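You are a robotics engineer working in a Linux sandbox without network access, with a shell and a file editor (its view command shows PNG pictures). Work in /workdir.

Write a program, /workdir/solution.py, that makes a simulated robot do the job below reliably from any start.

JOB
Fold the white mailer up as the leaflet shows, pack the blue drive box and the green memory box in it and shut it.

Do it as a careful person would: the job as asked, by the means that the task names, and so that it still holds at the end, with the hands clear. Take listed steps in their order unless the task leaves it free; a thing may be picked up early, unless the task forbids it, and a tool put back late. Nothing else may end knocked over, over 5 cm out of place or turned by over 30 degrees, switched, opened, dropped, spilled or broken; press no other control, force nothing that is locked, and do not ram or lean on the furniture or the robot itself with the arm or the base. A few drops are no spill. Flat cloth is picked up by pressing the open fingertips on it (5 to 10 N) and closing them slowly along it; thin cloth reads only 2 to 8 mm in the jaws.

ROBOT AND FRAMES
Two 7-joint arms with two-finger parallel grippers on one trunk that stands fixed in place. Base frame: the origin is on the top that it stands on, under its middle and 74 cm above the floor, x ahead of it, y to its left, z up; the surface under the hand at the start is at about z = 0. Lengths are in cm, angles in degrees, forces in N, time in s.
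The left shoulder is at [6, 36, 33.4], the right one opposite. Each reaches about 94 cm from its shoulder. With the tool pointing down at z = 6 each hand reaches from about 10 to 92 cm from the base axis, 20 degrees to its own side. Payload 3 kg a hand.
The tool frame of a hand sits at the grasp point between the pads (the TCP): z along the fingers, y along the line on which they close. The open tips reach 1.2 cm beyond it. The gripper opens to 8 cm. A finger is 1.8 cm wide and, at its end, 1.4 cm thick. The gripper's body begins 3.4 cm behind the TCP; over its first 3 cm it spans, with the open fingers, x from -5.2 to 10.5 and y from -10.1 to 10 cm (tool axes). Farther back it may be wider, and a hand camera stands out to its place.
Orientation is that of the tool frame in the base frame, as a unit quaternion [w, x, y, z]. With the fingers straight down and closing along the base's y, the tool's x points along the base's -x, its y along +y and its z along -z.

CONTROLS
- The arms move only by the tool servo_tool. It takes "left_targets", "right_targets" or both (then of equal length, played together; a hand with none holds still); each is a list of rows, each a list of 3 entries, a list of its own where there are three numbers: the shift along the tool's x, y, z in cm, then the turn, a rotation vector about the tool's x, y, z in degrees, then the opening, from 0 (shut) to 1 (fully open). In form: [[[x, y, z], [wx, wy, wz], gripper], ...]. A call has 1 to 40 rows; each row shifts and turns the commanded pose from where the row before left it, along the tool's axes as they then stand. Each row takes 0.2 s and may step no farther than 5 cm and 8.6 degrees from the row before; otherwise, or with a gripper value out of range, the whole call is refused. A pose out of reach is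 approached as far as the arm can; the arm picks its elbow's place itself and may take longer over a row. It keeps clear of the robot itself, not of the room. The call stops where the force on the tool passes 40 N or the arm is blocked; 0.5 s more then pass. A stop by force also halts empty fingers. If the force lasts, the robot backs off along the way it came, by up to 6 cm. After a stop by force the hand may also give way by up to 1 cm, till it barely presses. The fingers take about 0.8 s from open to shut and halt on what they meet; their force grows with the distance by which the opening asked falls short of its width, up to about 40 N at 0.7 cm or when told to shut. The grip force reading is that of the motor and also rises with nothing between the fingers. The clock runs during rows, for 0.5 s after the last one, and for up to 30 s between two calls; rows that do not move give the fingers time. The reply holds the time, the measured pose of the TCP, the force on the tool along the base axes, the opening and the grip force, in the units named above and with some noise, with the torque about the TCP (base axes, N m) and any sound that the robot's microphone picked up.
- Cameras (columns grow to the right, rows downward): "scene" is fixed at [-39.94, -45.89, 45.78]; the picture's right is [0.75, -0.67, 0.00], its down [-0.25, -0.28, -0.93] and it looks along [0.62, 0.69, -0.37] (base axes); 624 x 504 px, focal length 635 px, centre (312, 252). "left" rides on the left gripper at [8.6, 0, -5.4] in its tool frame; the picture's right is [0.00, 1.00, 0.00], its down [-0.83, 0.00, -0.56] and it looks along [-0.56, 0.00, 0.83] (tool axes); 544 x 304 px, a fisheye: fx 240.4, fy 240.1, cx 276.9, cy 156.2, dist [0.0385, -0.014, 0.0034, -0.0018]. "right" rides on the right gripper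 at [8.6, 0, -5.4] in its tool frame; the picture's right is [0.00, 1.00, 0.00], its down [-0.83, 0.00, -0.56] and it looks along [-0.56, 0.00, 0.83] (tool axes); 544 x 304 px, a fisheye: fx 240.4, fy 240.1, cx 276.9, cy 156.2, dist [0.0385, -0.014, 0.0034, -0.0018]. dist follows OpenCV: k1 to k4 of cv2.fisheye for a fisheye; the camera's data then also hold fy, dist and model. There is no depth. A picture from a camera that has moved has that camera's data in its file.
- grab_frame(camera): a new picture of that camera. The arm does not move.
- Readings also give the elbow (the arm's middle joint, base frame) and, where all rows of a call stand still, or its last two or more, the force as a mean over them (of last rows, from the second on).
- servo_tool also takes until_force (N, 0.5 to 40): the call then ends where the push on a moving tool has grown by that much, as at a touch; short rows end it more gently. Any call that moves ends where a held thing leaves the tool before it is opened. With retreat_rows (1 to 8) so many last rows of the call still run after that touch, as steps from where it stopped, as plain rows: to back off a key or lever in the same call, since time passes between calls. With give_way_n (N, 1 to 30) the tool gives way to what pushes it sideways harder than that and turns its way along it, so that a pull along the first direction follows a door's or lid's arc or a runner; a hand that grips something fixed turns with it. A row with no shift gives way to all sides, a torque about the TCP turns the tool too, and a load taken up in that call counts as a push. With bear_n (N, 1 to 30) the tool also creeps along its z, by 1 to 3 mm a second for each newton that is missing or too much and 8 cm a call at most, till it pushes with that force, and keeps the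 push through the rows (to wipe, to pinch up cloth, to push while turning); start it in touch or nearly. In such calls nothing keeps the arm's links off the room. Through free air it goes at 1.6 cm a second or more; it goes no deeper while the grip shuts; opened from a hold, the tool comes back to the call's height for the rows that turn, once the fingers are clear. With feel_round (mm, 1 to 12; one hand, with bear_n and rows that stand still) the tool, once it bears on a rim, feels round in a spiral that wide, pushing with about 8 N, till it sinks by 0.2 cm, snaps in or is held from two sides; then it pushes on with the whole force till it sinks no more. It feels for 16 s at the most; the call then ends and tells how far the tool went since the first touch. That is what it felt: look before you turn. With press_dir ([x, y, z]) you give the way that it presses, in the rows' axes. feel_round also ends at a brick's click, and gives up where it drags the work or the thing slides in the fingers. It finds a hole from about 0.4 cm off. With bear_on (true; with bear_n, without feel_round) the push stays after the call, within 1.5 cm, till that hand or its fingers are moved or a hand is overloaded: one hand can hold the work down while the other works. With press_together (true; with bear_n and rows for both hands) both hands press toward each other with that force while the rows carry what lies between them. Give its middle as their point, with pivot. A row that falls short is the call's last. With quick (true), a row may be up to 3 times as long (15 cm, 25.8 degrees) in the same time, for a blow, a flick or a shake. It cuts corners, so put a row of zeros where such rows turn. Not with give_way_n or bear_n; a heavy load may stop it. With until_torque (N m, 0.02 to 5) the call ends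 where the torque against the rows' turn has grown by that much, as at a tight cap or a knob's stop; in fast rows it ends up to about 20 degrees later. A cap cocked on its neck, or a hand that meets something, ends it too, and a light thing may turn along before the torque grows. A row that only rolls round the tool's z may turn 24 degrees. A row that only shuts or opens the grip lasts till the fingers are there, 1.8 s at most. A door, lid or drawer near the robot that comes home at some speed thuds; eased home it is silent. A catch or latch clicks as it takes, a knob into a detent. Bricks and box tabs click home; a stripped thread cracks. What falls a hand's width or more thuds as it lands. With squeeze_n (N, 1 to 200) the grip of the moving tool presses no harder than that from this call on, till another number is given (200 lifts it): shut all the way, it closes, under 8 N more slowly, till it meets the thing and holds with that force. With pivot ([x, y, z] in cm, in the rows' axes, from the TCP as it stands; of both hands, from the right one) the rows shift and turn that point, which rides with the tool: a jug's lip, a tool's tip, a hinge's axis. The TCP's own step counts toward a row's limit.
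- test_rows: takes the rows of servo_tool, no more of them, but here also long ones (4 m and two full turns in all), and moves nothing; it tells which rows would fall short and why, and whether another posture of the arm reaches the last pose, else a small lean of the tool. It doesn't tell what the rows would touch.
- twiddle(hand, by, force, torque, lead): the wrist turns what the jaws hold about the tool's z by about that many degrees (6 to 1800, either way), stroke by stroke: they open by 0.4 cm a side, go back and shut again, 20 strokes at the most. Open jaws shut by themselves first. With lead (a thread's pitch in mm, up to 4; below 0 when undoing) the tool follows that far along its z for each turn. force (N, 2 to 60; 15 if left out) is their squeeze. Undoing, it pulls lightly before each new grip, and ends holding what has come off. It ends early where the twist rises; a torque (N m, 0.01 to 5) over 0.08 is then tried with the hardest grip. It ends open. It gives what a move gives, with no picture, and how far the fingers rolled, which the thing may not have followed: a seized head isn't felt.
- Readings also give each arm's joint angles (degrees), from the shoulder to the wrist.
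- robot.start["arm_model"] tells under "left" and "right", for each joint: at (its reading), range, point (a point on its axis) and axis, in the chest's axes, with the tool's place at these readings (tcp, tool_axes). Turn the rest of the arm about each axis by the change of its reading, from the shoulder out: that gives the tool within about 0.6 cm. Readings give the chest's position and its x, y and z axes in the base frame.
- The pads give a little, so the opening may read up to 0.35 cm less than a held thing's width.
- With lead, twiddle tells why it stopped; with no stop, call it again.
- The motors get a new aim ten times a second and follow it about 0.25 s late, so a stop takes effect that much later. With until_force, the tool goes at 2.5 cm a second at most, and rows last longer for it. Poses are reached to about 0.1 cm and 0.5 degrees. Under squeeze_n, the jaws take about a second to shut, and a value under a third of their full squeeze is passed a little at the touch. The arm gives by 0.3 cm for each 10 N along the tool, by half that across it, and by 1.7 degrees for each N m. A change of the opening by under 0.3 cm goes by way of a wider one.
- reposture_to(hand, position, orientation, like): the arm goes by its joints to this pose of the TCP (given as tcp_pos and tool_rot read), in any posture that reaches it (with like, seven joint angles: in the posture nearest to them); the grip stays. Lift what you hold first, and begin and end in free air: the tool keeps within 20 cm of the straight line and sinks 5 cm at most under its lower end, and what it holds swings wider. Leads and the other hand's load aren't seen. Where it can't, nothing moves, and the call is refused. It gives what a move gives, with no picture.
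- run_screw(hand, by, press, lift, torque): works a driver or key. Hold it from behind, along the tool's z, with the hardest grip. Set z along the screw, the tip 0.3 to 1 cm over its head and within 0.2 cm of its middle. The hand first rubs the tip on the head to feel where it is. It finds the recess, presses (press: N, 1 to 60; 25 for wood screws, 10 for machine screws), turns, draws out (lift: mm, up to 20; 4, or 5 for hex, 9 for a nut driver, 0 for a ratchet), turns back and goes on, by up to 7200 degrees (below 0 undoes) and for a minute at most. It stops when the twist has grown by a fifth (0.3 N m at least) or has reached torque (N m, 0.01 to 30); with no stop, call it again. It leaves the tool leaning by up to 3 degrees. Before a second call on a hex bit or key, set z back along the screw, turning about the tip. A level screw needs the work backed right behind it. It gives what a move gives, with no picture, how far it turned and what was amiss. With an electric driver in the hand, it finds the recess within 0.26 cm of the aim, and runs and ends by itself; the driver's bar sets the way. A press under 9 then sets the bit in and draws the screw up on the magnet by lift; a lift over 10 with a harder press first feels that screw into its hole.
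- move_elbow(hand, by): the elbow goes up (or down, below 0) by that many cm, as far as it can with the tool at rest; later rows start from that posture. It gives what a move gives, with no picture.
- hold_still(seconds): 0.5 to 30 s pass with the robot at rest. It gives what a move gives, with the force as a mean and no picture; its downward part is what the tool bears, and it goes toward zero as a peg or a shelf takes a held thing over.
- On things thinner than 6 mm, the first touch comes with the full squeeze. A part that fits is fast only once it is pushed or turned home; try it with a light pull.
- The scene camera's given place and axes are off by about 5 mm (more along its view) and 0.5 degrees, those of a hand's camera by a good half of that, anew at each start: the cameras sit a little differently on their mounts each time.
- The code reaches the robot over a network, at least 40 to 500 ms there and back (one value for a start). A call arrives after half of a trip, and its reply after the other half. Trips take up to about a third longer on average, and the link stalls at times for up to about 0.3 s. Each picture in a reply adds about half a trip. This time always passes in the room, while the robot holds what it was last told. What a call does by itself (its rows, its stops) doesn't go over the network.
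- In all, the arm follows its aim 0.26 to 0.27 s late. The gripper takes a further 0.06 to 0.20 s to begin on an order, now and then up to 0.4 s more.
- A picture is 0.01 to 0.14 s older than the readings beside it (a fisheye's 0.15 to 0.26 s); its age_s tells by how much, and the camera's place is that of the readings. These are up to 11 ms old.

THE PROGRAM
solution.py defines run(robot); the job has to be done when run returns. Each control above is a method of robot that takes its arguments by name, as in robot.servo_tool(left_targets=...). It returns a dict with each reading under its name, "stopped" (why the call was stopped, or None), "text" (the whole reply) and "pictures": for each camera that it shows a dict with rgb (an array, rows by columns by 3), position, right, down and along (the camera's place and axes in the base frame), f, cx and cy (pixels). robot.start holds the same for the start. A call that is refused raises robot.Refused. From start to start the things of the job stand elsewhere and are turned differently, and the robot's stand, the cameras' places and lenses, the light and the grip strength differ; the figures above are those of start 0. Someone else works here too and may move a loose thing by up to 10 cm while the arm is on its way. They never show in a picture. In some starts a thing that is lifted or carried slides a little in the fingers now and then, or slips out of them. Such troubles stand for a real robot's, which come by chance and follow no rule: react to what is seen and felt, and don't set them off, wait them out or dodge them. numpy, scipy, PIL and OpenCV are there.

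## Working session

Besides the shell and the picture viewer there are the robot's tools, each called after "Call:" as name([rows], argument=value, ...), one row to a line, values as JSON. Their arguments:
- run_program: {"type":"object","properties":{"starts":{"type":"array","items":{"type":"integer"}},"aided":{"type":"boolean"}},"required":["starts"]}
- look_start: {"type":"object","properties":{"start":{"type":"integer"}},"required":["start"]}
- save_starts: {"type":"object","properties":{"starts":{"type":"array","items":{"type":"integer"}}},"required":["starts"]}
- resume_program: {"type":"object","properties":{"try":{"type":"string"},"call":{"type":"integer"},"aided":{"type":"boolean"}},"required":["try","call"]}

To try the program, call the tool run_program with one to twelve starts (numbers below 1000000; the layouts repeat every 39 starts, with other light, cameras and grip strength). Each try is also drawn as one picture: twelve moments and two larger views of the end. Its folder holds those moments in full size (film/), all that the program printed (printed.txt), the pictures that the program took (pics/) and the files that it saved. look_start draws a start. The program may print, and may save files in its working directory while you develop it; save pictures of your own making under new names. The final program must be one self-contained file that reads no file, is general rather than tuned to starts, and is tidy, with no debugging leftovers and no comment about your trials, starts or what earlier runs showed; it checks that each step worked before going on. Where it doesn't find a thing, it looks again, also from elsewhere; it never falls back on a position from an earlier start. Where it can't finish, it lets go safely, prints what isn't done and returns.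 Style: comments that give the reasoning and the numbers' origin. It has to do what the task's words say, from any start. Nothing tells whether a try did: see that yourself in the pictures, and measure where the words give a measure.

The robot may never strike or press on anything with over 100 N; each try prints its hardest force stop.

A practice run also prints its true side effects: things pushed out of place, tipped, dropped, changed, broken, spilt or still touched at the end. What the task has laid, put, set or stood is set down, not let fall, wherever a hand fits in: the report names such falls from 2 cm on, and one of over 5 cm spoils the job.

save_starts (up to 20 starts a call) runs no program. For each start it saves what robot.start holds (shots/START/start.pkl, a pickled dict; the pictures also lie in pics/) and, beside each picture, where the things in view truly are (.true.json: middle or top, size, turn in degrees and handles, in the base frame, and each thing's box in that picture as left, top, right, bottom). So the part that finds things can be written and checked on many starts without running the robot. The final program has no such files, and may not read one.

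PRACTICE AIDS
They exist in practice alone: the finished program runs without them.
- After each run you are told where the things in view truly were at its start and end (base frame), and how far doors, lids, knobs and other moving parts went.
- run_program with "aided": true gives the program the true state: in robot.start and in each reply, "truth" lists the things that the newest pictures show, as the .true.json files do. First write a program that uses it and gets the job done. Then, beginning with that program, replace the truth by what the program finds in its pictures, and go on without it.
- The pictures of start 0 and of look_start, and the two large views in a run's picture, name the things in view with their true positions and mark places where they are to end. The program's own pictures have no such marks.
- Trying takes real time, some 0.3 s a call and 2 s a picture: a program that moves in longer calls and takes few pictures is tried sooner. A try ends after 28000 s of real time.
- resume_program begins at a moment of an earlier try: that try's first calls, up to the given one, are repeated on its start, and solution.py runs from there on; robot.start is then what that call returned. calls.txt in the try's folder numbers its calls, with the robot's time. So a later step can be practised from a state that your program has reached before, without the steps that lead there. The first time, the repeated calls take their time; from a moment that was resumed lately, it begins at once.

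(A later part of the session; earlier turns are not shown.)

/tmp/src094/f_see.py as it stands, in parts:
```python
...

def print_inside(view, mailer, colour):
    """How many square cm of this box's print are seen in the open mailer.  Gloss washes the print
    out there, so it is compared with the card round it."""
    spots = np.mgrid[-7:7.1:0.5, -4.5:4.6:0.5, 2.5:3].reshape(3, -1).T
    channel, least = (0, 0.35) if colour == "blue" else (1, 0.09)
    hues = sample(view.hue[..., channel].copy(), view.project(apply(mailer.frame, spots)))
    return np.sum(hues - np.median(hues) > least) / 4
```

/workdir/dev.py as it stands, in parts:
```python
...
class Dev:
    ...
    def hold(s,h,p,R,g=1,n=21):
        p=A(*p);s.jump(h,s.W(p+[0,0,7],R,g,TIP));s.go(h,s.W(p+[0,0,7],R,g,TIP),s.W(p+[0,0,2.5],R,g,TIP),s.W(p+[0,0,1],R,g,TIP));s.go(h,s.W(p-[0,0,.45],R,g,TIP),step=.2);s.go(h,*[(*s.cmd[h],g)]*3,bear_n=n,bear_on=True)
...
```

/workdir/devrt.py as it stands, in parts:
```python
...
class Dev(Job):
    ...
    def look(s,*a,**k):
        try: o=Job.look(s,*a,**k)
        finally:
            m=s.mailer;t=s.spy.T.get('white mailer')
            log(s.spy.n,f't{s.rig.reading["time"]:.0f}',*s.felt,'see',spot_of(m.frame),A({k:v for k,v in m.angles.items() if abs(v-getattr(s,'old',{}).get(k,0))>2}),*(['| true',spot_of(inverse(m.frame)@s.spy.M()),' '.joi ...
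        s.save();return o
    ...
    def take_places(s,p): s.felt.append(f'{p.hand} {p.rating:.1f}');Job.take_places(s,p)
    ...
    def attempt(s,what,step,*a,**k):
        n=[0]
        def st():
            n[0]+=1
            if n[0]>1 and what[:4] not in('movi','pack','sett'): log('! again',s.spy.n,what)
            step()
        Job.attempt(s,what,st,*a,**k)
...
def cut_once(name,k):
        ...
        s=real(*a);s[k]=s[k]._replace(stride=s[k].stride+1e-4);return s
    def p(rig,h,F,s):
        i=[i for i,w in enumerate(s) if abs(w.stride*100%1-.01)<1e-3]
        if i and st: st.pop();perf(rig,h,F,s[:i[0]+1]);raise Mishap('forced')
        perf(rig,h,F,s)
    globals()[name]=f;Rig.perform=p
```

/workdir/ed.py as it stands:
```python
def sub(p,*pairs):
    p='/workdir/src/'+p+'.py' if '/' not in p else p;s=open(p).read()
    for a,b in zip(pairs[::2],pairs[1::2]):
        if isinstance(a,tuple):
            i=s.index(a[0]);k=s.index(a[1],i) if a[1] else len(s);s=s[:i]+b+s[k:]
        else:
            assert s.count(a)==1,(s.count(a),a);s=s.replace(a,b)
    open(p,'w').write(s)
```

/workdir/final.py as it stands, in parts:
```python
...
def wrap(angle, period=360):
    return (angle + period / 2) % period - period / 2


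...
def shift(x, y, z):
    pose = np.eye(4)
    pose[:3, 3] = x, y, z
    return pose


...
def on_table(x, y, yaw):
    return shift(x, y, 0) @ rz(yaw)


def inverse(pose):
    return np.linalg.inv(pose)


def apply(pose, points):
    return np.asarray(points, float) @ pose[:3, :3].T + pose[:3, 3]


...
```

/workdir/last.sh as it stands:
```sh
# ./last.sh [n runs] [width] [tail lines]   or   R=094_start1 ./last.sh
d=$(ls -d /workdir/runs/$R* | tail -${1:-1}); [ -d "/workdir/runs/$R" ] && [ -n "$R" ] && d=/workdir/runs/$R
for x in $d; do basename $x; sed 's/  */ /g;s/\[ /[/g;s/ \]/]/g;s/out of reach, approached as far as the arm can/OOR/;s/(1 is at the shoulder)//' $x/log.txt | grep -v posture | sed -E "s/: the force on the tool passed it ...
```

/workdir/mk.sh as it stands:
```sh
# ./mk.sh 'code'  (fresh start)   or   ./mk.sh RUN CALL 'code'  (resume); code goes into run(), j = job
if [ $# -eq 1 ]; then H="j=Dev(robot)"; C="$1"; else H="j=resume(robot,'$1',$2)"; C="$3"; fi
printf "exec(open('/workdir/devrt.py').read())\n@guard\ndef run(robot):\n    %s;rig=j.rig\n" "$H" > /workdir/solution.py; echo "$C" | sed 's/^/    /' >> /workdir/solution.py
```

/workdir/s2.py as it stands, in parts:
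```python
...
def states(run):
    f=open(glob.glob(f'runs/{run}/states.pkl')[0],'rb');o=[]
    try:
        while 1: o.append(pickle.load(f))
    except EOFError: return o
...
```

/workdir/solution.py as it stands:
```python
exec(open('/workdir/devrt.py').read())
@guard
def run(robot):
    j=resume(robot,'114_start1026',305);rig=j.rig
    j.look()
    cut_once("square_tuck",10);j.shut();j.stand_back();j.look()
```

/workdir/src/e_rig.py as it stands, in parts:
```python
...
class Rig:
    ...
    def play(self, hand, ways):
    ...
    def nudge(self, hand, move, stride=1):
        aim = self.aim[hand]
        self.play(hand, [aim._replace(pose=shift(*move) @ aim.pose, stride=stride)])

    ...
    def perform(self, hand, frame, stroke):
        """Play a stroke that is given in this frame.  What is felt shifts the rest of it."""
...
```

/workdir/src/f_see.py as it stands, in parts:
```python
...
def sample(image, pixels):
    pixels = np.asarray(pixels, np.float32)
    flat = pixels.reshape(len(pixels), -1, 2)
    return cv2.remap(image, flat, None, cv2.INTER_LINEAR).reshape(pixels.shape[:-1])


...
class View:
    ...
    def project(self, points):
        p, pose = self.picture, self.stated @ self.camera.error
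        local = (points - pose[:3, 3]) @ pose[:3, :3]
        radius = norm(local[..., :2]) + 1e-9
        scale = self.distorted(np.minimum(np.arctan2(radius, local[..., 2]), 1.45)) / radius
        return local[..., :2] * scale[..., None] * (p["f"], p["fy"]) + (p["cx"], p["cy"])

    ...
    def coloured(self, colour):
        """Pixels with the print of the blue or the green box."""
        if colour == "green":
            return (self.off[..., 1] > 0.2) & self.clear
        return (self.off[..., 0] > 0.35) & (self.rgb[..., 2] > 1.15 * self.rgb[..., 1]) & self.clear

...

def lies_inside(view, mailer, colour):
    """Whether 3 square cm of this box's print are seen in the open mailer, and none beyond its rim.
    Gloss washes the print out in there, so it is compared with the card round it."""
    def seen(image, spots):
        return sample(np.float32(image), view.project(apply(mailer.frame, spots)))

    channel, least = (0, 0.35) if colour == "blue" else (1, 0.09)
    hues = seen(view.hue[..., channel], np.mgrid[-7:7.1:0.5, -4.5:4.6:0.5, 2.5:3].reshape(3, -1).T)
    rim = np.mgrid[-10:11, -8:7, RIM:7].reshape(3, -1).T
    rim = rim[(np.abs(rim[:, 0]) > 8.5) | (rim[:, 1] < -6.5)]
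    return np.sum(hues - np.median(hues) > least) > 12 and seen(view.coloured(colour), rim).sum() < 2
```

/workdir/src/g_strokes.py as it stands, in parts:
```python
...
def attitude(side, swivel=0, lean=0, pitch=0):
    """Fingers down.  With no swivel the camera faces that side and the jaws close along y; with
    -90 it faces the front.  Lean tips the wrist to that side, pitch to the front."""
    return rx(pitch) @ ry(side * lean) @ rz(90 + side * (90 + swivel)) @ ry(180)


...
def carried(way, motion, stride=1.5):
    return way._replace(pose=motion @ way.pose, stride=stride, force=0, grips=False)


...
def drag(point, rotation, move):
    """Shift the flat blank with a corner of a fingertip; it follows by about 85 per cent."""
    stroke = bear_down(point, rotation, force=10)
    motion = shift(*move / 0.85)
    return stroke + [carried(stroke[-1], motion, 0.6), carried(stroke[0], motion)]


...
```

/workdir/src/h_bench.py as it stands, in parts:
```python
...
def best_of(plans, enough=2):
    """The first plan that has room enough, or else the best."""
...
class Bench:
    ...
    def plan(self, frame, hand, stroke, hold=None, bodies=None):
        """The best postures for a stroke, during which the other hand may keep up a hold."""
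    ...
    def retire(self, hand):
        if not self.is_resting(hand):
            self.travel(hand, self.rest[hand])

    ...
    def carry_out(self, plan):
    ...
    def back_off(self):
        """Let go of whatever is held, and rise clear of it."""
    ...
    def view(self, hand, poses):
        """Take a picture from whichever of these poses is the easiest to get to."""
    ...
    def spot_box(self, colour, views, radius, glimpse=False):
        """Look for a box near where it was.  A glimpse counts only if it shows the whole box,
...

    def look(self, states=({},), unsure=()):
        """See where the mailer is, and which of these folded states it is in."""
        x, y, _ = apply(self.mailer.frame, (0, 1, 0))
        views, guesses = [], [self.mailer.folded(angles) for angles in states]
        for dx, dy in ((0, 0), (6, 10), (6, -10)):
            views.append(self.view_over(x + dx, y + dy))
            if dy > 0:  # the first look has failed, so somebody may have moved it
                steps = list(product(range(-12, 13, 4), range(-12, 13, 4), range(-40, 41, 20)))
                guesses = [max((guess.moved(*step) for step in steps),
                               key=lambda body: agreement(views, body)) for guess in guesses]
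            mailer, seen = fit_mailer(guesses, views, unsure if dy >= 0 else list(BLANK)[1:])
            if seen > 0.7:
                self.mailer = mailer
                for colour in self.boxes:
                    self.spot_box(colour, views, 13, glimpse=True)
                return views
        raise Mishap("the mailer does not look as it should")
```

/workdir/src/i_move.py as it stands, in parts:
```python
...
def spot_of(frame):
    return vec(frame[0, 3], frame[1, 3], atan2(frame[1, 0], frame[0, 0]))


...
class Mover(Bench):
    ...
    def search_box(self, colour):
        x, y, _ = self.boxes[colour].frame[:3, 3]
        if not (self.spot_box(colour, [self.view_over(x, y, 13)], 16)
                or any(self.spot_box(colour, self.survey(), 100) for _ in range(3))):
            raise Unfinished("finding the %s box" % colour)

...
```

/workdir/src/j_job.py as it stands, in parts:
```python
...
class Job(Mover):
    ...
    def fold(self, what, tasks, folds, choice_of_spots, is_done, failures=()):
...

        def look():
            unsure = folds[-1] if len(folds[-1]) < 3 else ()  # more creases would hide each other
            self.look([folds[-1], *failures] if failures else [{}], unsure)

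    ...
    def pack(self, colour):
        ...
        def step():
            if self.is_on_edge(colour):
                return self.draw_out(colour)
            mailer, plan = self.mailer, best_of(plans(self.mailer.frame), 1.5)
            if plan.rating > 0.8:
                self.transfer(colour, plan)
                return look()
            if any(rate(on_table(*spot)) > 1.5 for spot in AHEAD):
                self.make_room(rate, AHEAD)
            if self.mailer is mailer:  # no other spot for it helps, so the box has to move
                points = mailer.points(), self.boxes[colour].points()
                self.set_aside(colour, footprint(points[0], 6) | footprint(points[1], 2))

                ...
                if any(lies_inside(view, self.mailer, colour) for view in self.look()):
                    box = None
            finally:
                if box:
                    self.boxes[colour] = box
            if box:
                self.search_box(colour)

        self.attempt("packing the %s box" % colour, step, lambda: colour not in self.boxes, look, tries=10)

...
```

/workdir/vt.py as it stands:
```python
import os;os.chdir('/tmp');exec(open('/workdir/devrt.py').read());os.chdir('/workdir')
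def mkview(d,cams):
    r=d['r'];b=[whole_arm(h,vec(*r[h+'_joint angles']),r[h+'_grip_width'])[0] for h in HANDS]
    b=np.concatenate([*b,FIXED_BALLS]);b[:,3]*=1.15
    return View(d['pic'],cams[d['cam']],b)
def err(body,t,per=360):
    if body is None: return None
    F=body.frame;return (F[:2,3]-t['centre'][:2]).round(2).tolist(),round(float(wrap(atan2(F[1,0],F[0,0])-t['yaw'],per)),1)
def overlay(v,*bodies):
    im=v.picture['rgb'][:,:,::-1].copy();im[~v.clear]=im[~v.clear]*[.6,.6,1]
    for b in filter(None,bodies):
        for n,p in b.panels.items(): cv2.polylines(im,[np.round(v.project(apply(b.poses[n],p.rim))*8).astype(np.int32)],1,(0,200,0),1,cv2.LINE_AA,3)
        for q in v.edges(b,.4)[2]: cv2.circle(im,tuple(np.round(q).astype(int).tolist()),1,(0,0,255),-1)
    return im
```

```bash
cd /workdir && R=116_start1026 ./last.sh 1 170; ./mk.sh 114_start1026 305 'j.look()
cut_once("square_tuck",10);j.shut();j.stand_back();j.look()'
```

```text
116_start1026
307 t839 see [27.8 -9.6 60.7] | true [-0.3 -0.1 0.3]
! 315 shutting the lid: forced
326 t889 R1.8 see [30.8 -11.4 65.3] L24 T63 | true [0. 0.7 -0.3] T57 L17 lt86 B91
! again 326 shutting the lid
 332>> stopped in row 5 (right hand) at 44 N
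! 332 shutting the lid: stopped in row 5 (right hand) at 44 N
342 t928 R1.9 see [30.1 -10.9 62.8] L44 | true [-0.2 0.8 0.2] T58 L37 lt86 B90
! again 342 shutting the lid
 348>> stopped in row 5 (right hand) at 50 N
! 348 shutting the lid: stopped in row 5 (right hand) at 50 N
358 t968 R1.7 see [29.1 -10.4 61.6] | lt86
! again 358 shutting the lid
 364>> stopped in row 17 (right hand) at 44 N
! 364 shutting the lid: stopped in row 17 (right hand) at 44 N
374 t1010 R1.8 see [29. -10.4 61.5] L96 T84 | T88 L88 lt86 li94
! again 374 shutting the lid
 380>> stopped in row 17 (right hand) at 52 N
! 380 shutting the lid: stopped in row 17 (right hand) at 52 N
390 t1051 R1.8 see [29.4 -10.3 61.4] | true [-0. 0.3 -0.4] T91 L86 lt85 B88 li94
CRASH Unfinished('shutting the lid') [('run', 6), ('shut', 250), ('fold', 123), ('attempt', 72), ('attempt', 52)]
```

Call:
resume_program(try="114_start1026", call=305, aided=true)

```text
start 1026: the program ran to its end; ended at 1049 s after 85 calls; force stops 4, the hardest at 60 N; side effects: none; picture: runs/117_start1026/film.png
truly, at the start (base frame, cm): white mailer middle [20.7, -6.6, 0.2], turned 72.0 degrees; blue drive box middle [27.0, -35.5, 0.8], turned -1.0 degrees; white mailer inside top [20.4, -6.5, 0.3], turned 72.0 degrees; green memory box middle [10.0, 19.1, 0.8], turned 103.0 degrees; white mailer right front ear middle [31.9, 1.1, 0.2], turned to -0.0 degrees (shut 90.0, open 0.0); white mailer right inner wall middle [26.5, 10.8, 0.2], turned to 0.0 degrees (shut 90.0, open 0.0); white mailer right wall top middle [25.5, 7.7, 0.2], turned to 0.0 degrees (shut 90.0, open 0.0); white mailer front wall middle [28.6, -9.2, 0.2], turned to 0.0 degrees (shut 90.0, open 0.0); white mailer right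 outer wall middle [24.4, 4.6, 0.2], turned to -0.0 degrees (shut 90.0, open 0.0)
truly, at the end (base frame, cm): white mailer middle [27.6, -9.4, 0.2], turned 63.0 degrees; blue drive box middle [26.3, -10.1, 2.4], turned -96.0 degrees; green memory box middle [29.5, -7.5, 1.1], turned -28.0 degrees; white mailer lid middle [27.4, -9.3, 6.6], turned to 83.8 degrees (shut 90.0, open 0.0); white mailer right wall top middle [31.5, -1.9, 6.1], turned to 89.5 degrees (shut 90.0, open 0.0); white mailer right lid wing middle [31.2, -2.6, 4.5], turned to 89.8 degrees (shut 90.0, open 0.0); white mailer tuck flap middle [32.1, -11.8, 4.6], turned to 93.0 degrees (shut 90.0, open 0.0); white mailer left wall top middle [23.7, -17.0, 6.1], turned to 85.8 degrees (shut 90.0, open 0.0); white mailer back wall middle [22.8, -6.9, 3.1], turned to 89.9 degrees (shut 90.0, open 0.0); white mailer right inner wall middle [31.3, -2.2, 3.2], turned to 89.8 degrees (shut 90.0, open 0.0); white mailer right back ear middle [28.8, -0.5, 3.0], turned to 89.5 degrees (shut 90.0, open 0.0); white mailer right outer wall middle [31.7, -1.6, 3.1], turned to 89.5 degrees (shut 90.0, open 0.0); white mailer front wall middle [32.6, -12.1, 3.1], turned to 83.9 degrees (shut 90.0, open 0.0); white mailer left inner wall middle [23.8, -16.7, 3.2], turned to 93.5 degrees (shut 90.0, open 0.0); white mailer left outer wall middle [23.5, -17.3, 3.1], turned to 89.5 degrees (shut 90.0, open 0.0); white mailer left front ear middle [26.6, -18.5, 3.2], turned to 89.4 degrees (shut 90.0, open 0.0)
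truly, parts that move: white mailer right front ear turns from 90 (shut) to 0 (open) degrees: -0 at the start, -0 to -0 on the way, -0 at the end; white mailer right inner wall turns from 90 (shut) to 0 (open) degrees: 0 at the start, 0 to 90 on the way, 89.8 at the end; white mailer right wall top turns from 90 (shut) to 0 (open) degrees: 0 at the start, 0 to 90.1 on the way, 89.5 at the end; white mailer front wall turns from 90 (shut) to 0 (open) degrees: 0 at the start, 0 to 84 on the way, 83.9 at the end; white mailer right outer wall turns from 90 (shut) to 0 (open) degrees: -0 at the start, -0 to 90.4 on the way, 89.5 at the end; white mailer tuck flap turns from 90 (shut) to 0 (open) degrees: 25.6 at the start, 25.6 to 109.8 on the way, 93 at the end; white mailer right lid wing turns from 90 (shut) to 0 (open) degrees: 89.9 at the start, 89.8 to 89.9 on the way, 89.8 at the end; white mailer lid turns from 90 (shut) to 0 (open) degrees: 1.1 at the start, 1 to 85.2 on the way, 83.8 at the end
```

```bash
cd /workdir && R=117_start1026 ./last.sh 1 170
```

```text
117_start1026
307 t839 see [27.8 -9.6 60.7] | true [-0.3 -0.1 0.3]
! 314 shutting the lid: forced
324 t879 R1.8 see [27.6 -9.8 60.4] T61 |
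! again 324 shutting the lid
 331>> stopped in row 17 (right hand) at 48 N
! 331 shutting the lid: stopped in row 17 (right hand) at 48 N
342 t924 R1.8 see [28.5 -10. 60.4] L94 T84 | true [0. 0.6 -0.4] T94 L83 lt86 B90
! again 342 shutting the lid
 348>> stopped in row 18 (right hand) at 58 N
! 348 shutting the lid: stopped in row 18 (right hand) at 58 N
358 t966 R1.6 see [28.2 -9.8 60.5] | true [0.1 0.7 -0.5] T94 L83 lt86 B91
! again 358 shutting the lid
 364>> stopped in row 18 (right hand) at 44 N
! 364 shutting the lid: stopped in row 18 (right hand) at 44 N
374 t1008 R1.6 see [27.8 -9.8 62.5] | true [-0. 0.4 -0.5] T92 L85 lt86 B89
! again 374 shutting the lid
 380>> stopped in row 17 (right hand) at 60 N
! 380 shutting the lid: stopped in row 17 (right hand) at 60 N
390 t1049 R1.7 see [28.1 -9.7 62.6] | true [0.1 0.6 0.4] T93 L84 lt86 B90
CRASH Unfinished('shutting the lid') [('run', 6), ('shut', 250), ('fold', 123), ('attempt', 72), ('attempt', 52)]
```

```bash
cd /workdir && R=114_start1026 ./last.sh 1 170 | sed -n 18,32p; sed -n 150,305p src/i_move.py; cat > t2.py <<'E'
from s2 import *
for r in states('114_start1026'):
    T={t['name']:t for t in r.get('truth',[])}
    if 'white mailer' in T: M=on_table(*T['white mailer']['centre'][:2],T['white mailer']['yaw'])
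    if 226<=r['n']<=260 or 295<r['n']<305:
        print(r['n'],f"w{r['left_grip_width']}",*[(n[:5],apply(inverse(M),vec(*t['centre'])),round(wrap(t['yaw']-spot_of(M)[2])),t['tilt']) for n,t in T.items() if n.endswith('box')])
E
python3 t2.py | cut -c1-150 | awk 'NR<14 || NR%3==0'
```

```text
179 t496 L2.8 l22:0.54 see [29. -9. 94.4] F84 B84 L4 ro90 rt90 ri90 | L-1
185 t511 L2.7 see [26.9 4.9 95.] | L-1
202 t557 R2.8 see [26.9 5.1 95.4] lo26 | lo22 lt4
 212>> heard: click, click
226 t612 R1.8 r22:0.48 see [26.8 5.1 95.3] lo90 lt90 li90 |
226 <transfer green R1.7 tilt0 [35. 25. -0.] [27. 5. 95.]
 234>> stopped in row 12 (right hand): the held thing left the tool; the commanded pose is now the measured one
! 235 packing the green box: the box is not in the jaws
240 t645 R3.0 see [26.8 5.1 95.3] |
240 <transfer blue R2.7 tilt0 [34. -50. -1.] [27. 5. 95.]
251 t676 R2.7 see [27. 5.2 95.5] |
258 t693 L2.8 see [27.9 10. 119.3] |
273 t736 R2.2 see [28.2 10. 120.1] lw90 |
280 t757 L2.6 see [27.9 -9.8 60.6] |
293 t797 L2.2 see [27.9 -9.8 60.4] rw90 |
        if best[0] < -0.5:
            raise Mishap("no hand has room to move the mailer")
        return best[1:]

    # ------------------------------------------------------------ the two boxes

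    def search_box(self, colour):
        x, y, _ = self.boxes[colour].frame[:3, 3]
        if not (self.spot_box(colour, [self.view_over(x, y, 13)], 16)
                or any(self.spot_box(colour, self.survey(), 100) for _ in range(3))):
            raise Unfinished("finding the %s box" % colour)

    def is_on_edge(self, colour):
        return self.boxes[colour].panels is ON_EDGE[colour]

    def bystanders(self, colour, mailer):
        """What a hand that handles this box has to keep clear of; flat card is no hindrance."""
        bodies = [mailer] + [box for name, box in self.boxes.items() if name != colour]
        points = np.concatenate([POST_BALLS[:1, :3]] + [body.points() for body in bodies])
        return Room(self.fixed, points[points[:, 2] > 0.7], np.zeros(0))

    def plan_beside(self, room, frame, hand, stroke):
        """A plan for a stroke on which the hand touches nothing of this room."""
        free = room.round_hand(poses_of(frame, stroke), max(way.opening for way in stroke)) + 1
        plan = self.plan(frame, hand, stroke) if free > 1 else Plan(-np.inf)
        return plan._replace(rating=min(plan.rating, free))

    def pick_plans(self, frame, room, tilts, least=1):
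        """A box close under a shoulder is out of that arm's reach unless the hand is tilted."""
        hands = sorted(HANDS, key=lambda hand: -SIDE[hand] * frame[1, 3])
        for hand, tilt, half_turn in product(hands, tilts, (0, 180)):
            along = 2.5 * sin(tilt) * cos(half_turn)
            plan = self.plan_beside(room, frame, hand, pick(along, rz(half_turn) @ ry(180 + tilt)))
            if plan.rating > least:
                yield plan

    def transfer_plans(self, colour, taking, putting, mailer):
        """Ways to join two plans.  A box may slip, so it had better stay over the bare table."""
        def strays(flight):
            return sum(not self.is_on_table(way.pose, [(0, 0, 0)]) for way in flight)

        hand, room = taking.hand, self.bystanders(colour, mailer)
        before, after = poses_of(taking.frame, taking.stroke), poses_of(putting.frame, putting.stroke)
        load = apply(inverse(taking.stroke[3].pose), list(product((-4, -1.3, 1.3, 4), (-1.2, 1.2), [0.8])))
        for flight in sorted(flights(hand, before[-1], after[0]), key=strays):
            poses = poses_of(np.eye(4), flight[1:-1])
            free = room.round_hand(poses, BOX_SIZE[colour][1], np.insert(load, 3, 1.3, 1)) + 0.8
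            if free > 1:
                tracks, ratings = self.tracks(hand, before + poses + after, [mailer])
                for track, rating in zip(tracks[:1], ratings):
                    rating = min(rating, free, 0.8 + 2 / (1 + strays(flight)))
                    yield Transfer(rating, taking._replace(starts={hand: track[0]}), flight, putting)

    def holds(self, hand, colour):
        return abs(self.rig.width(hand) + 0.2 - BOX_SIZE[colour][1]) < 0.6

    def transfer(self, colour, plan):
        _, taking, flight, putting = plan
        hand, planned = taking.hand, taking.frame
        self.rig.play(hand, [self.rig.aim[hand]._replace(opening=8)])
        self.take_places(taking)
        if not self.spot_box(colour, [self.snap(hand)], 6):
            raise Mishap("the box is no longer where it was")
        x, y, yaw = spot_of(inverse(planned) @ self.boxes[colour].frame)
        if np.hypot(x, y) > 2 or abs(wrap(yaw, 180)) > 10 or self.is_on_edge(colour):
            raise Mishap("the box has been moved")
        origin = planned @ on_table(x, y, wrap(yaw, 180))
        self.rig.perform(hand, origin, taking.stroke)
        try:
            for leg in (flight[1:4], flight[4:7], flight[7:], []):
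                if not self.holds(hand, colour):
                    raise Mishap("the box is not in the jaws")
                self.rig.play(hand, leg)
                self.boxes[colour] = self.boxes[colour].at(shift(*self.rig.pose(hand)[:2, 3], 0))
            self.rig.perform(hand, putting.frame, putting.stroke)
            self.boxes[colour] = self.boxes[colour].at(putting.frame)
        except Mishap:
            if self.holds(hand, colour):  # it is put back rather than let fall
                flown = np.argmin([norm((way.pose - self.rig.pose(hand))[:2, 3]) for way in flight])
                self.rig.play(hand, flight[flown::-1])
                self.rig.perform(hand, origin, put(taking.stroke[3].pose, BOX_SIZE[colour][1], 3.5))
                self.boxes[colour] = self.boxes[colour].at(origin)
            raise

    def taken_cells(self, colour):
        taken = ~self.free | footprint(POST_BALLS[:1], 6) | footprint(FIXED_BALLS[len(POST_BALLS):], 10)
        for name, box in self.boxes.items():
            taken |= footprint(box.points(), 5) & (name != colour)
        return taken

    def draw_out(self, colour):
        """Drag a box into the open from where no hand can grip it.  One on its edge falls flat."""
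        seemed_on_edge = self.is_on_edge(colour)
        self.search_box(colour)
        if seemed_on_edge and not self.is_on_edge(colour):  # a slanting view can deceive
            return
        box = self.boxes[colour]
        top = apply(box.frame, (0, 0, 2 * box.panels["box"].half))
        taken = self.taken_cells(colour) | footprint(self.mailer.points(), 0)

        def hindrance(move):
            """It should end 32 cm from the shoulders, and a hand's breadth from other things."""
            swept = np.concatenate([box.points() + move * t for t in (0.4, 0.7, 1)])
            reach = min(norm((top + move - SHOULDER * MIRROR[hand])[:2]) for hand in HANDS)
            return (np.sum(taken & footprint(swept, 0)) + max(32 - reach, 0) + norm(move) / 10
                    + max(13 - self.fixed.query(top + move)[0], 0)
                    + 10 * self.is_on_edge(colour) * abs(unit(move) @ box.frame[:3, 0]))

        def plan_drag(move):
            strokes = (drag(top, rz(yaw) @ attitude(1, 0, lean, 4), move)
                       for lean in (30, -30, 48, -48, 12) for yaw in range(0, 360, 30))
            plan = best_of(self.plan_beside(room, np.eye(4), hand, stroke)
                           for stroke in strokes for hand in HANDS)
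            return plan.rating, plan, move

        room = self.bystanders(colour, self.mailer)
        moves = [length * vec(cos(a), sin(a), 0) for length in (6, 10, 14) for a in range(-105, 106, 15)]
        _, plan, move = best_of(map(plan_drag, sorted(moves, key=hindrance)[:12]), 1)[:3]
        self.carry_out(plan or Plan(-np.inf))
        self.boxes[colour] = box.at(shift(*move) @ box.frame)
        self.search_box(colour)

    def waiting_places(self, colour, hand, zone):
        """Frames on free table within this hand's reach and outside the zone, the best first."""
        box, taken = self.boxes[colour], self.taken_cells(colour)
        reach = norm((GRID - SHOULDER * MIRROR[hand])[..., :2])
        # A plain posture reaches no nearer than 30 cm, and the way to the mailer should be short.
        score = np.minimum(distance_from(zone), 6) + np.minimum(distance_from(taken), 7) / 3
        score -= norm(GRID - (33, 20 * SIDE[hand], 0)) / 20 + np.clip((31.5 - reach) / 2, 0, 3)
        score[(distance_from(taken) < 4) | (reach < 22) | (reach > 75) | (GRID[..., 0] < 5)] = 0
        while score.max() > 0.5:
            x, y, _ = best = GRID.reshape(-1, 3)[score.argmax()]
            score[norm(GRID - best) < 5] = 0
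            for frame in (on_table(x, y, yaw) for yaw in range(0, 360, 45)):
                if not np.any(footprint(box.at(frame).points(), 1) & (zone | taken)):
                    yield frame

    def set_aside(self, colour, zone):
        """Put a box where it is out of the way and easily taken, or at least drag it nearer."""
        def plans(taking):
            stroke = put(taking.stroke[3].pose, BOX_SIZE[colour][1], 3.5)
            for frame in islice(self.waiting_places(colour, taking.hand, zone), 24):
                putting = self.plan_beside(room, frame, taking.hand, stroke)
                if putting.rating > 1.5 and any(self.pick_plans(frame, room, (0,), 2)):
                    yield from islice(self.transfer_plans(colour, taking, putting, self.mailer), 6)

        room = self.bystanders(colour, self.mailer)
        takings = self.pick_plans(self.boxes[colour].frame, room, (0, 15, -15, 30, -30, 42, -42))
        plan = best_of((plan for taking in takings for plan in plans(taking)), 1.3)
        if plan.rating < 0.5 or self.is_on_edge(colour):
            return self.draw_out(colour)
        self.transfer(colour, plan)
        if not self.spot_box(colour, [self.snap(plan.taking.hand)], 6):
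            raise Mishap("the box is not where it was put")


227 w3.2 ('blue ', array([-56.4,  -2.1,   0.8]), 85, 0) ('green', array([19.2, -9.8,  0.8]), 85, 0)
228 w3.2 ('blue ', array([-56.4,  -2.1,   0.8]), 85, 0) ('green', array([19.2, -9.8,  0.8]), 85, 0)
229 w3.2 ('blue ', array([-56.4,  -2.1,   0.8]), 85, 0) ('green', array([19.2, -9.8,  0.8]), 85, 0)
231 w3.2 ('blue ', array([-56.4,  -2.1,   0.8]), 85, 0) ('green', array([19.5, -9.8,  4.2]), 85, 0)
232 w3.2 ('blue ', array([-56.4,  -2.1,   0.8]), 85, 0) ('green', array([16.6, -9.4,  7.7]), 140, 4)
233 w3.2 ('blue ', array([-56.4,  -2.1,   0.8]), 85, 0) ('green', array([11.5, -7.5,  9.8]), -164, 7)
234 w3.2 ('blue ', array([-56.4,  -2.2,   0.8]), 85, 0) ('green', array([ 2.5, -0.8,  1.1]), -90, 0)
235 w3.2 ('blue ', array([-56.4,  -2.2,   0.8]), 85, 0) ('green', array([ 2.5, -0.8,  1.1]), -90, 0)
236 w3.2 ('blue ', array([-56.4,  -2.2,   0.8]), 85, 0) ('green', array([ 2.5, -0.8,  1.1]), -90, 0)
237 w3.2 ('blue ', array([-56.4,  -2.2,   0.8]), 85, 0) ('green', array([ 2.5, -0.8,  1.1]), -90, 0)
238 w3.2 ('blue ', array([-56.4,  -2.2,   0.8]), 85, 0) ('green', array([ 2.5, -0.8,  1.1]), -90, 0)
239 w3.2 ('blue ', array([-56.4,  -2.2,   0.8]), 85, 0) ('green', array([ 2.5, -0.8,  1.1]), -90, 0)
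241 w3.2 ('blue ', array([-56.4,  -2.2,   0.8]), 85, 0) ('green', array([ 2.5, -0.8,  1.1]), -90, 0)
244 w3.2 ('blue ', array([-56.2,  -2.2,   4.3]), 85, 0) ('green', array([ 2.5, -0.8,  1.1]), -90, 0)
247 w3.2 ('blue ', array([-0.3, -1.4, 12.3]), -158, 26) ('green', array([ 2.5, -0.8,  1.1]), -90, 0)
250 w3.2 ('blue ', array([-0.8,  1. ,  2.5]), -158, 14) ('green', array([ 2.5, -0.8,  1.1]), -90, 0)
254 w0.25 ('blue ', array([-0.8,  0.9,  2.5]), -158, 14) ('green', array([ 2.5, -0.8,  1.1]), -90, 0)
257 w3.16 ('blue ', array([-0.8,  0.9,  2.5]), -157, 14) ('green', array([ 2.5, -0.8,  1.1]), -89, 0)
296 w7.19 ('blue ', array([-0.8,  0.9,  2.4]), -159, 14) ('green', array([ 2.6, -0.8,  1.1]), -91, 0)
299 w7.19 ('blue ', array([-0.8,  0.9,  2.4]), -159, 14) ('green', array([ 2.6, -0.7,  1.1]), -91, 0)
302 w7.19 ('blue ', array([-0.8,  0.9,  2.4]), -159, 14) ('green', array([ 2.6, -0.8,  1.1]), -91, 0)
```

```bash
cd /workdir && cat > t3.py <<'E'
from ed import sub
sub('g_strokes','''    # Walls that are held in would wedge the strip between them, so they are let go once it is down.
    stroke += [at(3.7, 4, 4.2, 0, 0.5), at(3.7, 2.3, 4.2, 0, 0.5), at(3.7, 2.3, 4.2, 0, alone=True)]
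''','''    stroke += [at(3.7, 4, 4.2, 0, 0.5), at(3.7, 2.3, 4.2, 0, 0.5)]
''','''    stroke += lock + [way._replace(spare=True) for way in lock] * 3
''','''    # Walls that are held past upright wedge the strip, so the last tries are made without the hold.
    again = lock + [at(6.56, 2.3, 1.2, 0, alone=True)] + lock * 3
    stroke += lock + [way._replace(spare=True) for way in again]
''','(89, 90), 17)','(88.5, 90), 17)','at(89, 90, -0.55','at(88.5, 90, -0.55')
sub('e_rig','def perform(self, hand, frame, stroke):','def perform(self, hand, frame, stroke, end_hold=None):','''            if way.force or way.grips:
                self.play(hand, ways)
                ways = []
''','''            if way.force or way.grips or way.alone:
                self.play(hand, ways)
                ways = []
            if way.alone:
                end_hold()
''')
sub('h_bench',('''    def carry_out(self, plan):''','''    def back_off('''),'''    def carry_out(self, plan):
        def end_hold():
            """Gently: a grip opens before it rises, and a press rises with the jaws as they are."""
            if plan.hold[-1].opening == 0:
                rig.play(holder, [rig.aim[holder]._replace(opening=plan.hold[0].opening)] * 3)
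            rig.nudge(holder, (0, 0, 0.8), 0.3)
            rig.play(holder, [Way(plan.frame @ plan.hold[0].pose, rig.aim[holder].opening)])

        rig, holder = self.rig, OTHER[plan.hand]
        self.take_places(plan)
        self.is_cut_short = True
        if plan.hold:
            rig.perform(holder, plan.frame, plan.hold)
        rig.perform(plan.hand, plan.frame, plan.stroke, end_hold)
        self.is_cut_short = False
        if plan.hold:
            end_hold()
            self.retire(holder)

''')
E
python3 t3.py; sed -i 's/def p(rig,h,F,s):/def p(rig,h,F,s,e=None):/; s/^        perf(rig,h,F,s)$/        perf(rig,h,F,s,e)/' devrt.py; sed -n 1,150p src/f_see.py; grep -l "not in the jaws" runs/*/log.txt | wc -l; grep -h -A2 "not in the jaws" runs/1[01]*/log.txt | cut -c1-110 | head -70
```

```text
# ---------------------------------------------------------------- seeing
# The table is grey-blue, and ratios of colours do not change in shadows.  So things are found
# by their outlines against the table's colour, and models are fitted to these outlines.

CAMERA_MOUNT = shift(8.6, 0, -5.4) @ ry(-34) @ rz(90)  # in the tool frame; x right, y down
GRID = np.mgrid[-30:71.0, -75:76.0, 0:1.0][..., 0].transpose(1, 2, 0)  # the table, cm by cm


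def sample(image, pixels):
    pixels = np.asarray(pixels, np.float32)
    flat = pixels.reshape(len(pixels), -1, 2)
    return cv2.remap(image, flat, None, cv2.INTER_LINEAR).reshape(pixels.shape[:-1])


def disc(radius):
    return cv2.getStructuringElement(cv2.MORPH_ELLIPSE, (2 * radius + 1,) * 2)


class Camera:
    """What is learnt about a hand's camera: its mounting error and its colour of the table."""

    def __init__(self):
        self.error, self.table_hue = np.eye(4), None


class View:
    """One picture of a hand's camera, with the parts of the robot that hide things in it."""

    def __init__(self, picture, camera, balls):
        self.picture, self.camera = picture, camera
        self.stated = np.eye(4)
        self.stated[:3] = np.array([picture[k] for k in ("right", "down", "along", "position")]).T
        self.rgb = cv2.GaussianBlur(picture["rgb"].astype(np.float32), (0, 0), 0.7) + 4
        red, green, blue = np.log(self.rgb).transpose(2, 0, 1)
        self.hue = np.stack([blue - red, green - (blue + red) / 2], -1)
        rays = self.rays()
        self.ground = self.stated[:3, 3] - rays * self.stated[2, 3] / np.minimum(rays[..., 2:], -0.05)
        # The picture's circle ends 60 degrees off its axis.
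        self.clear = rays @ self.stated[:3, 2] > cos(57)
        for ball in balls:
            toward = ball[:3] - self.stated[:3, 3]
            self.clear &= rays @ toward < np.sqrt(max(toward @ toward - ball[3] ** 2, 0)) + (
                99 if norm(toward) < ball[3] + 3 else 0)

    def rays(self):
        p = self.picture
        rows, columns = np.indices(self.rgb.shape[:2])
        x, y = (columns - p["cx"]) / p["f"], (rows - p["cy"]) / p["fy"]
        radius = np.hypot(x, y) + 1e-9
        angles = np.linspace(0, 1.4, 200)
        angle = np.interp(radius, self.distorted(angles), angles)
        rays = np.stack([x / radius * np.sin(angle), y / radius * np.sin(angle), np.cos(angle)], -1)
        return rays @ self.stated[:3, :3].T

    def distorted(self, angle):
        return angle * np.polyval([*self.picture["dist"][::-1], 1], angle ** 2)

    def project(self, points):
        p, pose = self.picture, self.stated @ self.camera.error
        local = (points - pose[:3, 3]) @ pose[:3, :3]
        radius = norm(local[..., :2]) + 1e-9
        scale = self.distorted(np.minimum(np.arctan2(radius, local[..., 2]), 1.45)) / radius
        return local[..., :2] * scale[..., None] * (p["f"], p["fy"]) + (p["cx"], p["cy"])

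    def shows(self, middle, radius):
        """Whether a disc round this point is in clear view."""
        ring = middle + radius * np.array([(cos(a), sin(a), 0) for a in range(0, 360, 30)])
        return sample(np.float32(self.clear), self.project(ring)).mean() > 0.7

    def table_hues(self):
        """Hues of what lies in the strip ahead of the robot, most of which is table."""
        strip = (np.abs(self.ground[..., 0] - 19) < 14) & (np.abs(self.ground[..., 1]) < 40)
        return self.hue[strip & self.clear]

    def classify(self):
        blue, green = self.camera.table_hue
        self.off = self.hue - self.camera.table_hue
        # White card lies 0.3 off the table's hue, and the table varies by 0.04.
        self.thing = np.clip((norm(self.off) - 0.07) / 0.14, 0, 1).astype(np.float32)
        # This measure is linear in the light, so blur does not shift its edges.
        table = unit(np.exp(vec(-blue / 2, green, blue / 2)))
        self.contrast = norm(self.rgb - dot(self.rgb, table)[..., None] * table).astype(np.float32)
        self.evidence = (2 * self.thing - 1) * self.clear
        return self

    def coloured(self, colour):
        """Pixels with the print of the blue or the green box."""
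        if colour == "green":
            return (self.off[..., 1] > 0.2) & self.clear
        return (self.off[..., 0] > 0.35) & (self.rgb[..., 2] > 1.15 * self.rgb[..., 1]) & self.clear

    def cover(self, body):
        mask = np.zeros(self.clear.shape, np.uint8)
        for name, panel in body.panels.items():
            layers = np.linspace(-panel.half, panel.half, 2 + int(panel.half * 5))
            rims = apply(body.poses[name], panel.rim + np.outer(layers, (0, 0, 1))[:, None])
            for rim in np.round(self.project(rims) * 8).astype(np.int32):
                cv2.fillPoly(mask, [rim], 1, shift=3)
        return mask

    def edges(self, body, reach):
        """Pair points on the body's outline with the edges seen within `reach` cm of them."""
        index, local, world, across = [], [], [], []
        for k, (name, panel) in enumerate(body.panels.items()):
            pose = body.poses[name]
            sight = apply(inverse(pose), self.stated[:3, 3]) - panel.rim
            normal = unit(np.cross(panel.tangents, sight))
            normal *= np.where(dot(normal, panel.outward) < 0, -1, 1)[:, None]
            points = panel.rim + np.outer(np.sign(normal[:, 2]), (0, 0, panel.half))
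            index.append([k] * len(points))
            local.append(points)
            world.append(apply(pose, points))
            across.append(normal @ pose[:3, :3].T)
        index, local, world, across = map(np.concatenate, (index, local, world, across))
        pixels = self.project(world)
        across = (self.project(world + 0.01 * across) - pixels) / 0.01
        scale, across = norm(across) + 1e-6, unit(across)
        steps = np.arange(-26, 27.0)
        ray = pixels[:, None] + across[:, None] * steps[:, None]
        cover, clear, thing, contrast = (sample(image.astype(np.float32), ray) for image in (
            self.cover(body), self.clear, self.thing, self.contrast))
        outline = (cover[:, 29:33].max(1) == 0) & (clear[:, 24:31].min(1) > 0.9)
        # An edge has the thing on its inner side and the table 3 to 4 pixels farther out.
        fall = contrast[:, 3:-5] - contrast[:, 5:-3]
        steps = steps[4:-4]
        is_edge = ((thing[:, 3:-5] > 0.6) & (np.maximum(thing[:, 7:-1] - 0.3, thing[:, 8:]) < 0.4)
                   & (np.minimum(clear[:, 2:-6], clear[:, 8:]) > 0.9)
                   & (np.abs(steps) <= np.maximum(reach * scale, 2)[:, None]))
        best = np.argmax(fall * is_edge, 1)
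        weight = np.maximum(fall, 1e-6) ** 2 * (np.abs(steps - steps[best][:, None]) <= 2)
        found = pixels + across * (weight @ steps / weight.sum(1))[:, None]
        keep = outline & is_edge.any(1)
        return index[keep], local[keep], found[keep], across[keep], outline.sum()


def refine(model, spread, views, reaches=(1.5, 0.8, 0.4)):
    """Fit model(values), a body, to the edges in the views.  `spread` tells how far each value
    may be from zero.  Returns the body and the share of its outline that was seen."""
    spread = vec(*spread)
    values = 0 * spread

    def misses(values, matches):
        body = model(values)
        poses = np.array([body.poses[name] for name in body.panels])
        result = []
        for view, (index, local, found, across, _) in zip(views, matches):
            world = np.einsum("nij,nj->ni", poses[index, :3, :3], local) + poses[index, :3, 3]
            result.append(dot(view.project(world) - found, across))
        return np.concatenate(result)

17
! 23 setting the green box aside: the box is not in the jaws
27 <transfer green left 2.6 tilt30 [ 17.  19. -20.] [37. 22.  0.]
36 <transfer blue right 2.3 tilt30 [  25.  -45. -161.] [ 38. -40.  45.]
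--
! 22 setting the green box aside: the box is not in the jaws
26 <transfer green left 2.8 tilt30 [27. 25.  3.] [ 32.  27. -90.]
35 <transfer blue right 2.7 tilt30 [  27.  -28. -154.] [ 29. -58.   0.]
--
! 236 setting the blue box aside: the box is not in the jaws
240 <transfer blue left 2.6 tilt0 [36. 21. 89.] [35. 23. 90.]
  posture [ 59.1   1.   -5.5 123.7   4.9  89.    7. ] [73.2, 1.1, -19.7, 123.7, 5.0, 89.0, 6.7]
--
! 21 setting the green box aside: the box is not in the jaws
27 <transfer green right 1.6 tilt42 [  21.   23. -124.] [ 34. -51.   0.]
38 <transfer blue right 2.0 tilt30 [  25.  -34. -154.] [ 33.  28. 135.]
--
! 220 setting the blue box aside: the box is not in the jaws
  posture [ 59.1   1.   -5.5 123.7   4.9  89.    7. ] [70.8, 0.9, -17.2, 123.9, 5.0, 88.7, 6.8]
229 t604 left 2.9 left 2.8 see [27.   4.7 94.5] B84 | true [ 0.2 -0.   0.5] rbe89 lbe84 rfe89
--
! 22 setting the blue box aside: the box is not in the jaws
26 <transfer blue left 2.7 tilt42 [25. 21. 49.] [36. 21. 90.]
  32>> stopped in row 3 (left hand): the held thing left the tool; the commanded pose is now the measured one
! 33 setting the blue box aside: the box is not in the jaws
49 <transfer blue left 1.8 tilt0 [31. 22. 61.] [36. 21. 90.]
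60 <transfer green right 1.4 tilt15 [ 27. -41. -28.] [ 38. -39. -90.]
--
! 35 setting the blue box aside: the box is not in the jaws
39 <transfer blue right 1.6 tilt15 [ 29. -34. 148.] [ 34. -49.  45.]
  57>> stopped in row 4 (left hand): the force on the tool passed its limit at 40 N (the readings are from aft
--
! 306 packing the green box: the box is not in the jaws
311 t824 right 3.0 see [ 27.    5.5 106.6]  | true [-0.  -0.1  0.4] li94 lt86 lbe89 lfe89 rbe89 rfe89
314 <transfer green right 1.8 tilt0 [ 53. -22.  -2.] [ 27.   5. 107.]
--
! 266 packing the green box: the box is not in the jaws
270 t714 right 2.8 right 2.7 see [26.6  5.1 93.9]  | true [-0.  -0.2  0.1] lbe89 rbe89 lt86 lfe89 rfe89
272 <transfer green right 1.6 tilt0 [ 33. -19.  -1.] [27.  5. 94.]
--
! 239 packing the green box: the box is not in the jaws
243 t745 right 3.0 see [26.7  4.9 95.3]  | true [ 0.  -0.2 -0.3] lfe89 rbe89 rfe89 lbe89 lt86
246 <transfer green right 1.8 tilt0 [33. 23. -1.] [27.  5. 95.]
--
! 235 packing the green box: the box is not in the jaws
240 t645 right 3.0 see [26.8  5.1 95.3]  | true [-0.  -0.1 -0.3] rfe89 lfe89 rbe89 lbe89
240 <transfer blue right 2.7 tilt0 [ 34. -50.  -1.] [27.  5. 95.]
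```

```bash
cd /workdir && cat > t2.py <<'E'
from s2 import *
G=[];Bl=[]
for d in sorted(glob.glob('runs/*')):
    run=os.path.basename(d)
    if not 99<=int(run[:3])<=114 or not os.path.exists(d+'/states.pkl'): continue
    g=bl=None
    for r in states(run):
        T={t['name']:t for t in r.get('truth',[])}
        if 'white mailer' in T:
            I=inverse(on_table(*T['white mailer']['centre'][:2],T['white mailer']['yaw']))
            f=lambda t:[*apply(I,vec(*t['centre'])),wrap(t['yaw']-T['white mailer']['yaw'],180),t['tilt']]
            if 'green memory box' in T: g=f(T['green memory box'])
            if 'blue drive box' in T: bl=f(T['blue drive box'])
    if g and bl and abs(g[0])<8 and abs(bl[0])<8: G.append(g+[int(run[:3]),int(run[9:])]);Bl.append(bl)
G=np.array(G);Bl=np.array(Bl)
print(len(G),'green y',np.sort(G[:,1]));print('x',np.sort(G[:,0]))
low=Bl[:,1]-5.25*np.abs(sin(Bl[:,3]))-2.25*cos(Bl[:,3]);print('blue front',np.sort(low));print('x',np.sort(Bl[:,0]),'z',np.sort(Bl[:,2]),'tilt',np.sort(Bl[:,4]))
E
python3 t2.py
```

```text
55 green y [-0.8 -0.1  0.   0.1  0.2  0.2  0.3  0.3  0.3  0.3  0.3  0.3  0.3  0.4  0.4  0.4  0.4  0.4  0.4  0.4  0.4  0.4  0.4  0.5  0.5  0.5  0.5  0.5  0.5  0.5  0.5  0.5  0.5  0.5  0.5  0.5  0.5  0.6  0.6
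  0.6  0.6  0.6  0.6  0.6  0.6  0.6  0.6  0.7  0.7  0.7  0.8  0.8  0.8  0.8  0.8]
x [-0.2 -0.2 -0.2 -0.2 -0.2 -0.2 -0.2 -0.1 -0.1 -0.1 -0.1 -0.1 -0.1 -0.1 -0.1 -0.1 -0.1 -0.1 -0.1 -0.1 -0.1 -0.1 -0.1 -0.1 -0.1 -0.  -0.  -0.  -0.  -0.   0.   0.   0.   0.   0.   0.   0.   0.   0.1
  0.1  0.1  0.1  0.1  0.1  0.1  0.1  0.1  0.2  0.2  0.2  0.2  0.2  0.3  0.3  2.5]
blue front [-3.5 -3.4 -3.4 -3.4 -3.4 -3.4 -3.3 -3.3 -3.3 -3.3 -3.3 -3.3 -3.3 -3.3 -3.3 -3.3 -3.3 -3.3 -3.3 -3.3 -3.3 -3.2 -3.2 -3.2 -3.2 -3.2 -3.2 -3.2 -3.2 -3.2 -3.2 -3.2 -3.2 -3.2 -3.2 -3.2 -3.2 -3.1 -3.1
 -3.1 -3.1 -3.1 -3.1 -3.1 -3.  -3.  -3.  -3.  -3.  -3.  -3.  -3.  -3.  -3.  -2.8]
x [-1.4 -0.5 -0.4 -0.4 -0.3 -0.3 -0.3 -0.3 -0.3 -0.2 -0.2 -0.1 -0.1 -0.1 -0.1 -0.   0.   0.   0.   0.   0.   0.   0.   0.   0.   0.1  0.1  0.1  0.1  0.1  0.1  0.1  0.2  0.2  0.2  0.2  0.2  0.2  0.2
  0.2  0.2  0.2  0.2  0.3  0.3  0.3  0.3  0.3  0.3  0.3  0.3  0.4  0.5  0.5  0.5] z [2.3 2.7 2.7 2.7 2.7 2.7 2.7 2.7 2.7 2.7 2.7 2.7 2.7 2.7 2.7 2.7 2.7 2.7 2.7 2.7 2.7 2.7 2.7 2.7 2.7 2.7 2.7 2.7 2.7 2.7 2.7 2.7 2.7 2.7 2.7 2.7 2.7 2.7 2.7 2.7 2.7 2.7 2.7 2.7 2.7 2.7 2.7 2.7 2.7
 2.7 2.7 2.7 2.7 2.7 2.7] tilt [ 0.  0.  0.  0.  0.  0.  0.  0.  0.  0.  0.  0.  0.  0.  0.  0.  0.  0.  0.  0.  0.  0.  0.  0.  0.  0.  0.  0.  0.  0.  0.  0.  0.  0.  0.  0.  0.  0.  0.  0.  0.  0.  0.  0.  0.  0.  0.  0.  0.
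  0.  0.  0.  0.  0. 13.]
```

```bash
cd /workdir && cat > t3.py <<'E'
from ed import sub
s=open('src/f_see.py').read();i=s.index('def lies_inside')
open('src/f_see.py','w').write(s[:i]+'''def print_inside(view, mailer, colour):
    """The points in the open mailer that show this box's print, if they make up 3 square cm and
    none is seen beyond the rim.  Gloss washes it out in there, so it is compared with the card."""
    def seen(image, points):
        return sample(np.float32(image), view.project(apply(mailer.frame, points)))

    channel, least = (0, 0.35) if colour == "blue" else (1, 0.09)
    inside = np.mgrid[-7:7.1:0.5, -4.5:4.6:0.5, 2.5:3].reshape(3, -1).T
    hues = seen(view.hue[..., channel], inside)
    inside = inside[hues - np.median(hues) > least]
    rim = np.mgrid[-10:11, -8:7, RIM:7].reshape(3, -1).T
    rim = rim[(np.abs(rim[:, 0]) > 8.5) | (rim[:, 1] < -6.5)]
    return list(inside) if len(inside) > 12 and seen(view.coloured(colour), rim).sum() < 2 else []

''')
sub('h_bench','def look(self, states=({},), unsure=()):','def look(self, states=({},), unsure=(), skipped_box=None):','''                for colour in self.boxes:
                    self.spot_box(colour, views, 13''','''                for colour in sorted(self.boxes.keys() - {skipped_box}):
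                    self.spot_box(colour, views, 13''')
sub('j_job','                return look()\n','                return look(was_laid=True)\n',('''        def look():
            box = self.boxes.pop(colour)''','''        self.attempt("packing the'''),'''        def look(was_laid=False):
            views = self.look(skipped_box=colour)
            seen = [point for view in views for point in print_inside(view, self.mailer, colour)]
            if colour in self.boxes and not seen:
                self.search_box(colour)
            elif self.boxes.pop(colour, None) and not was_laid:  # it has slipped and fallen in
                stroke = centre_box(colour, *np.mean(seen, 0)[:2])
                self.carry_out(best_of(self.plan(self.mailer.frame, hand, stroke) for hand in HANDS))
                self.look()

''')
s=open('src/g_strokes.py').read()
open('src/g_strokes.py','w').write(s.rstrip('\n')+'''


def centre_box(colour, x, y):
    """Drag a box in the mailer away from the front and side walls, where the lid's flaps go down."""
    top = vec(np.clip(x, -5.2, 5.2), np.clip(y, -3, 0), 1.9 if colour == "green" else 3.5)
    stroke = drag(top, attitude(1, -90, 0, 8), vec(-0.7 * top[0], 1.3, 0))
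    over_rim = shift(0, -1, 4)
    return [carried(stroke[0], over_rim), *stroke, carried(stroke[-1], over_rim)]

''')
E
python3 t3.py; ./mk.sh 114_start1026 240 'j.look();j.boxes["green"]=Body(BOXES["green"],on_table(35,25,0))
def tf(c,p): del j.transfer;raise Mishap("forced")
j.transfer=tf
def tb(): log(*[(n[:5],apply(inverse(j.spy.M()),vec(*t["centre"])),t["tilt"]) for n,t in j.spy.T.items() if n.endswith("box")])
j.pack("green");tb();j.pack("blue");tb();j.close_up();j.stand_back()'
```

```text
(no output)
```

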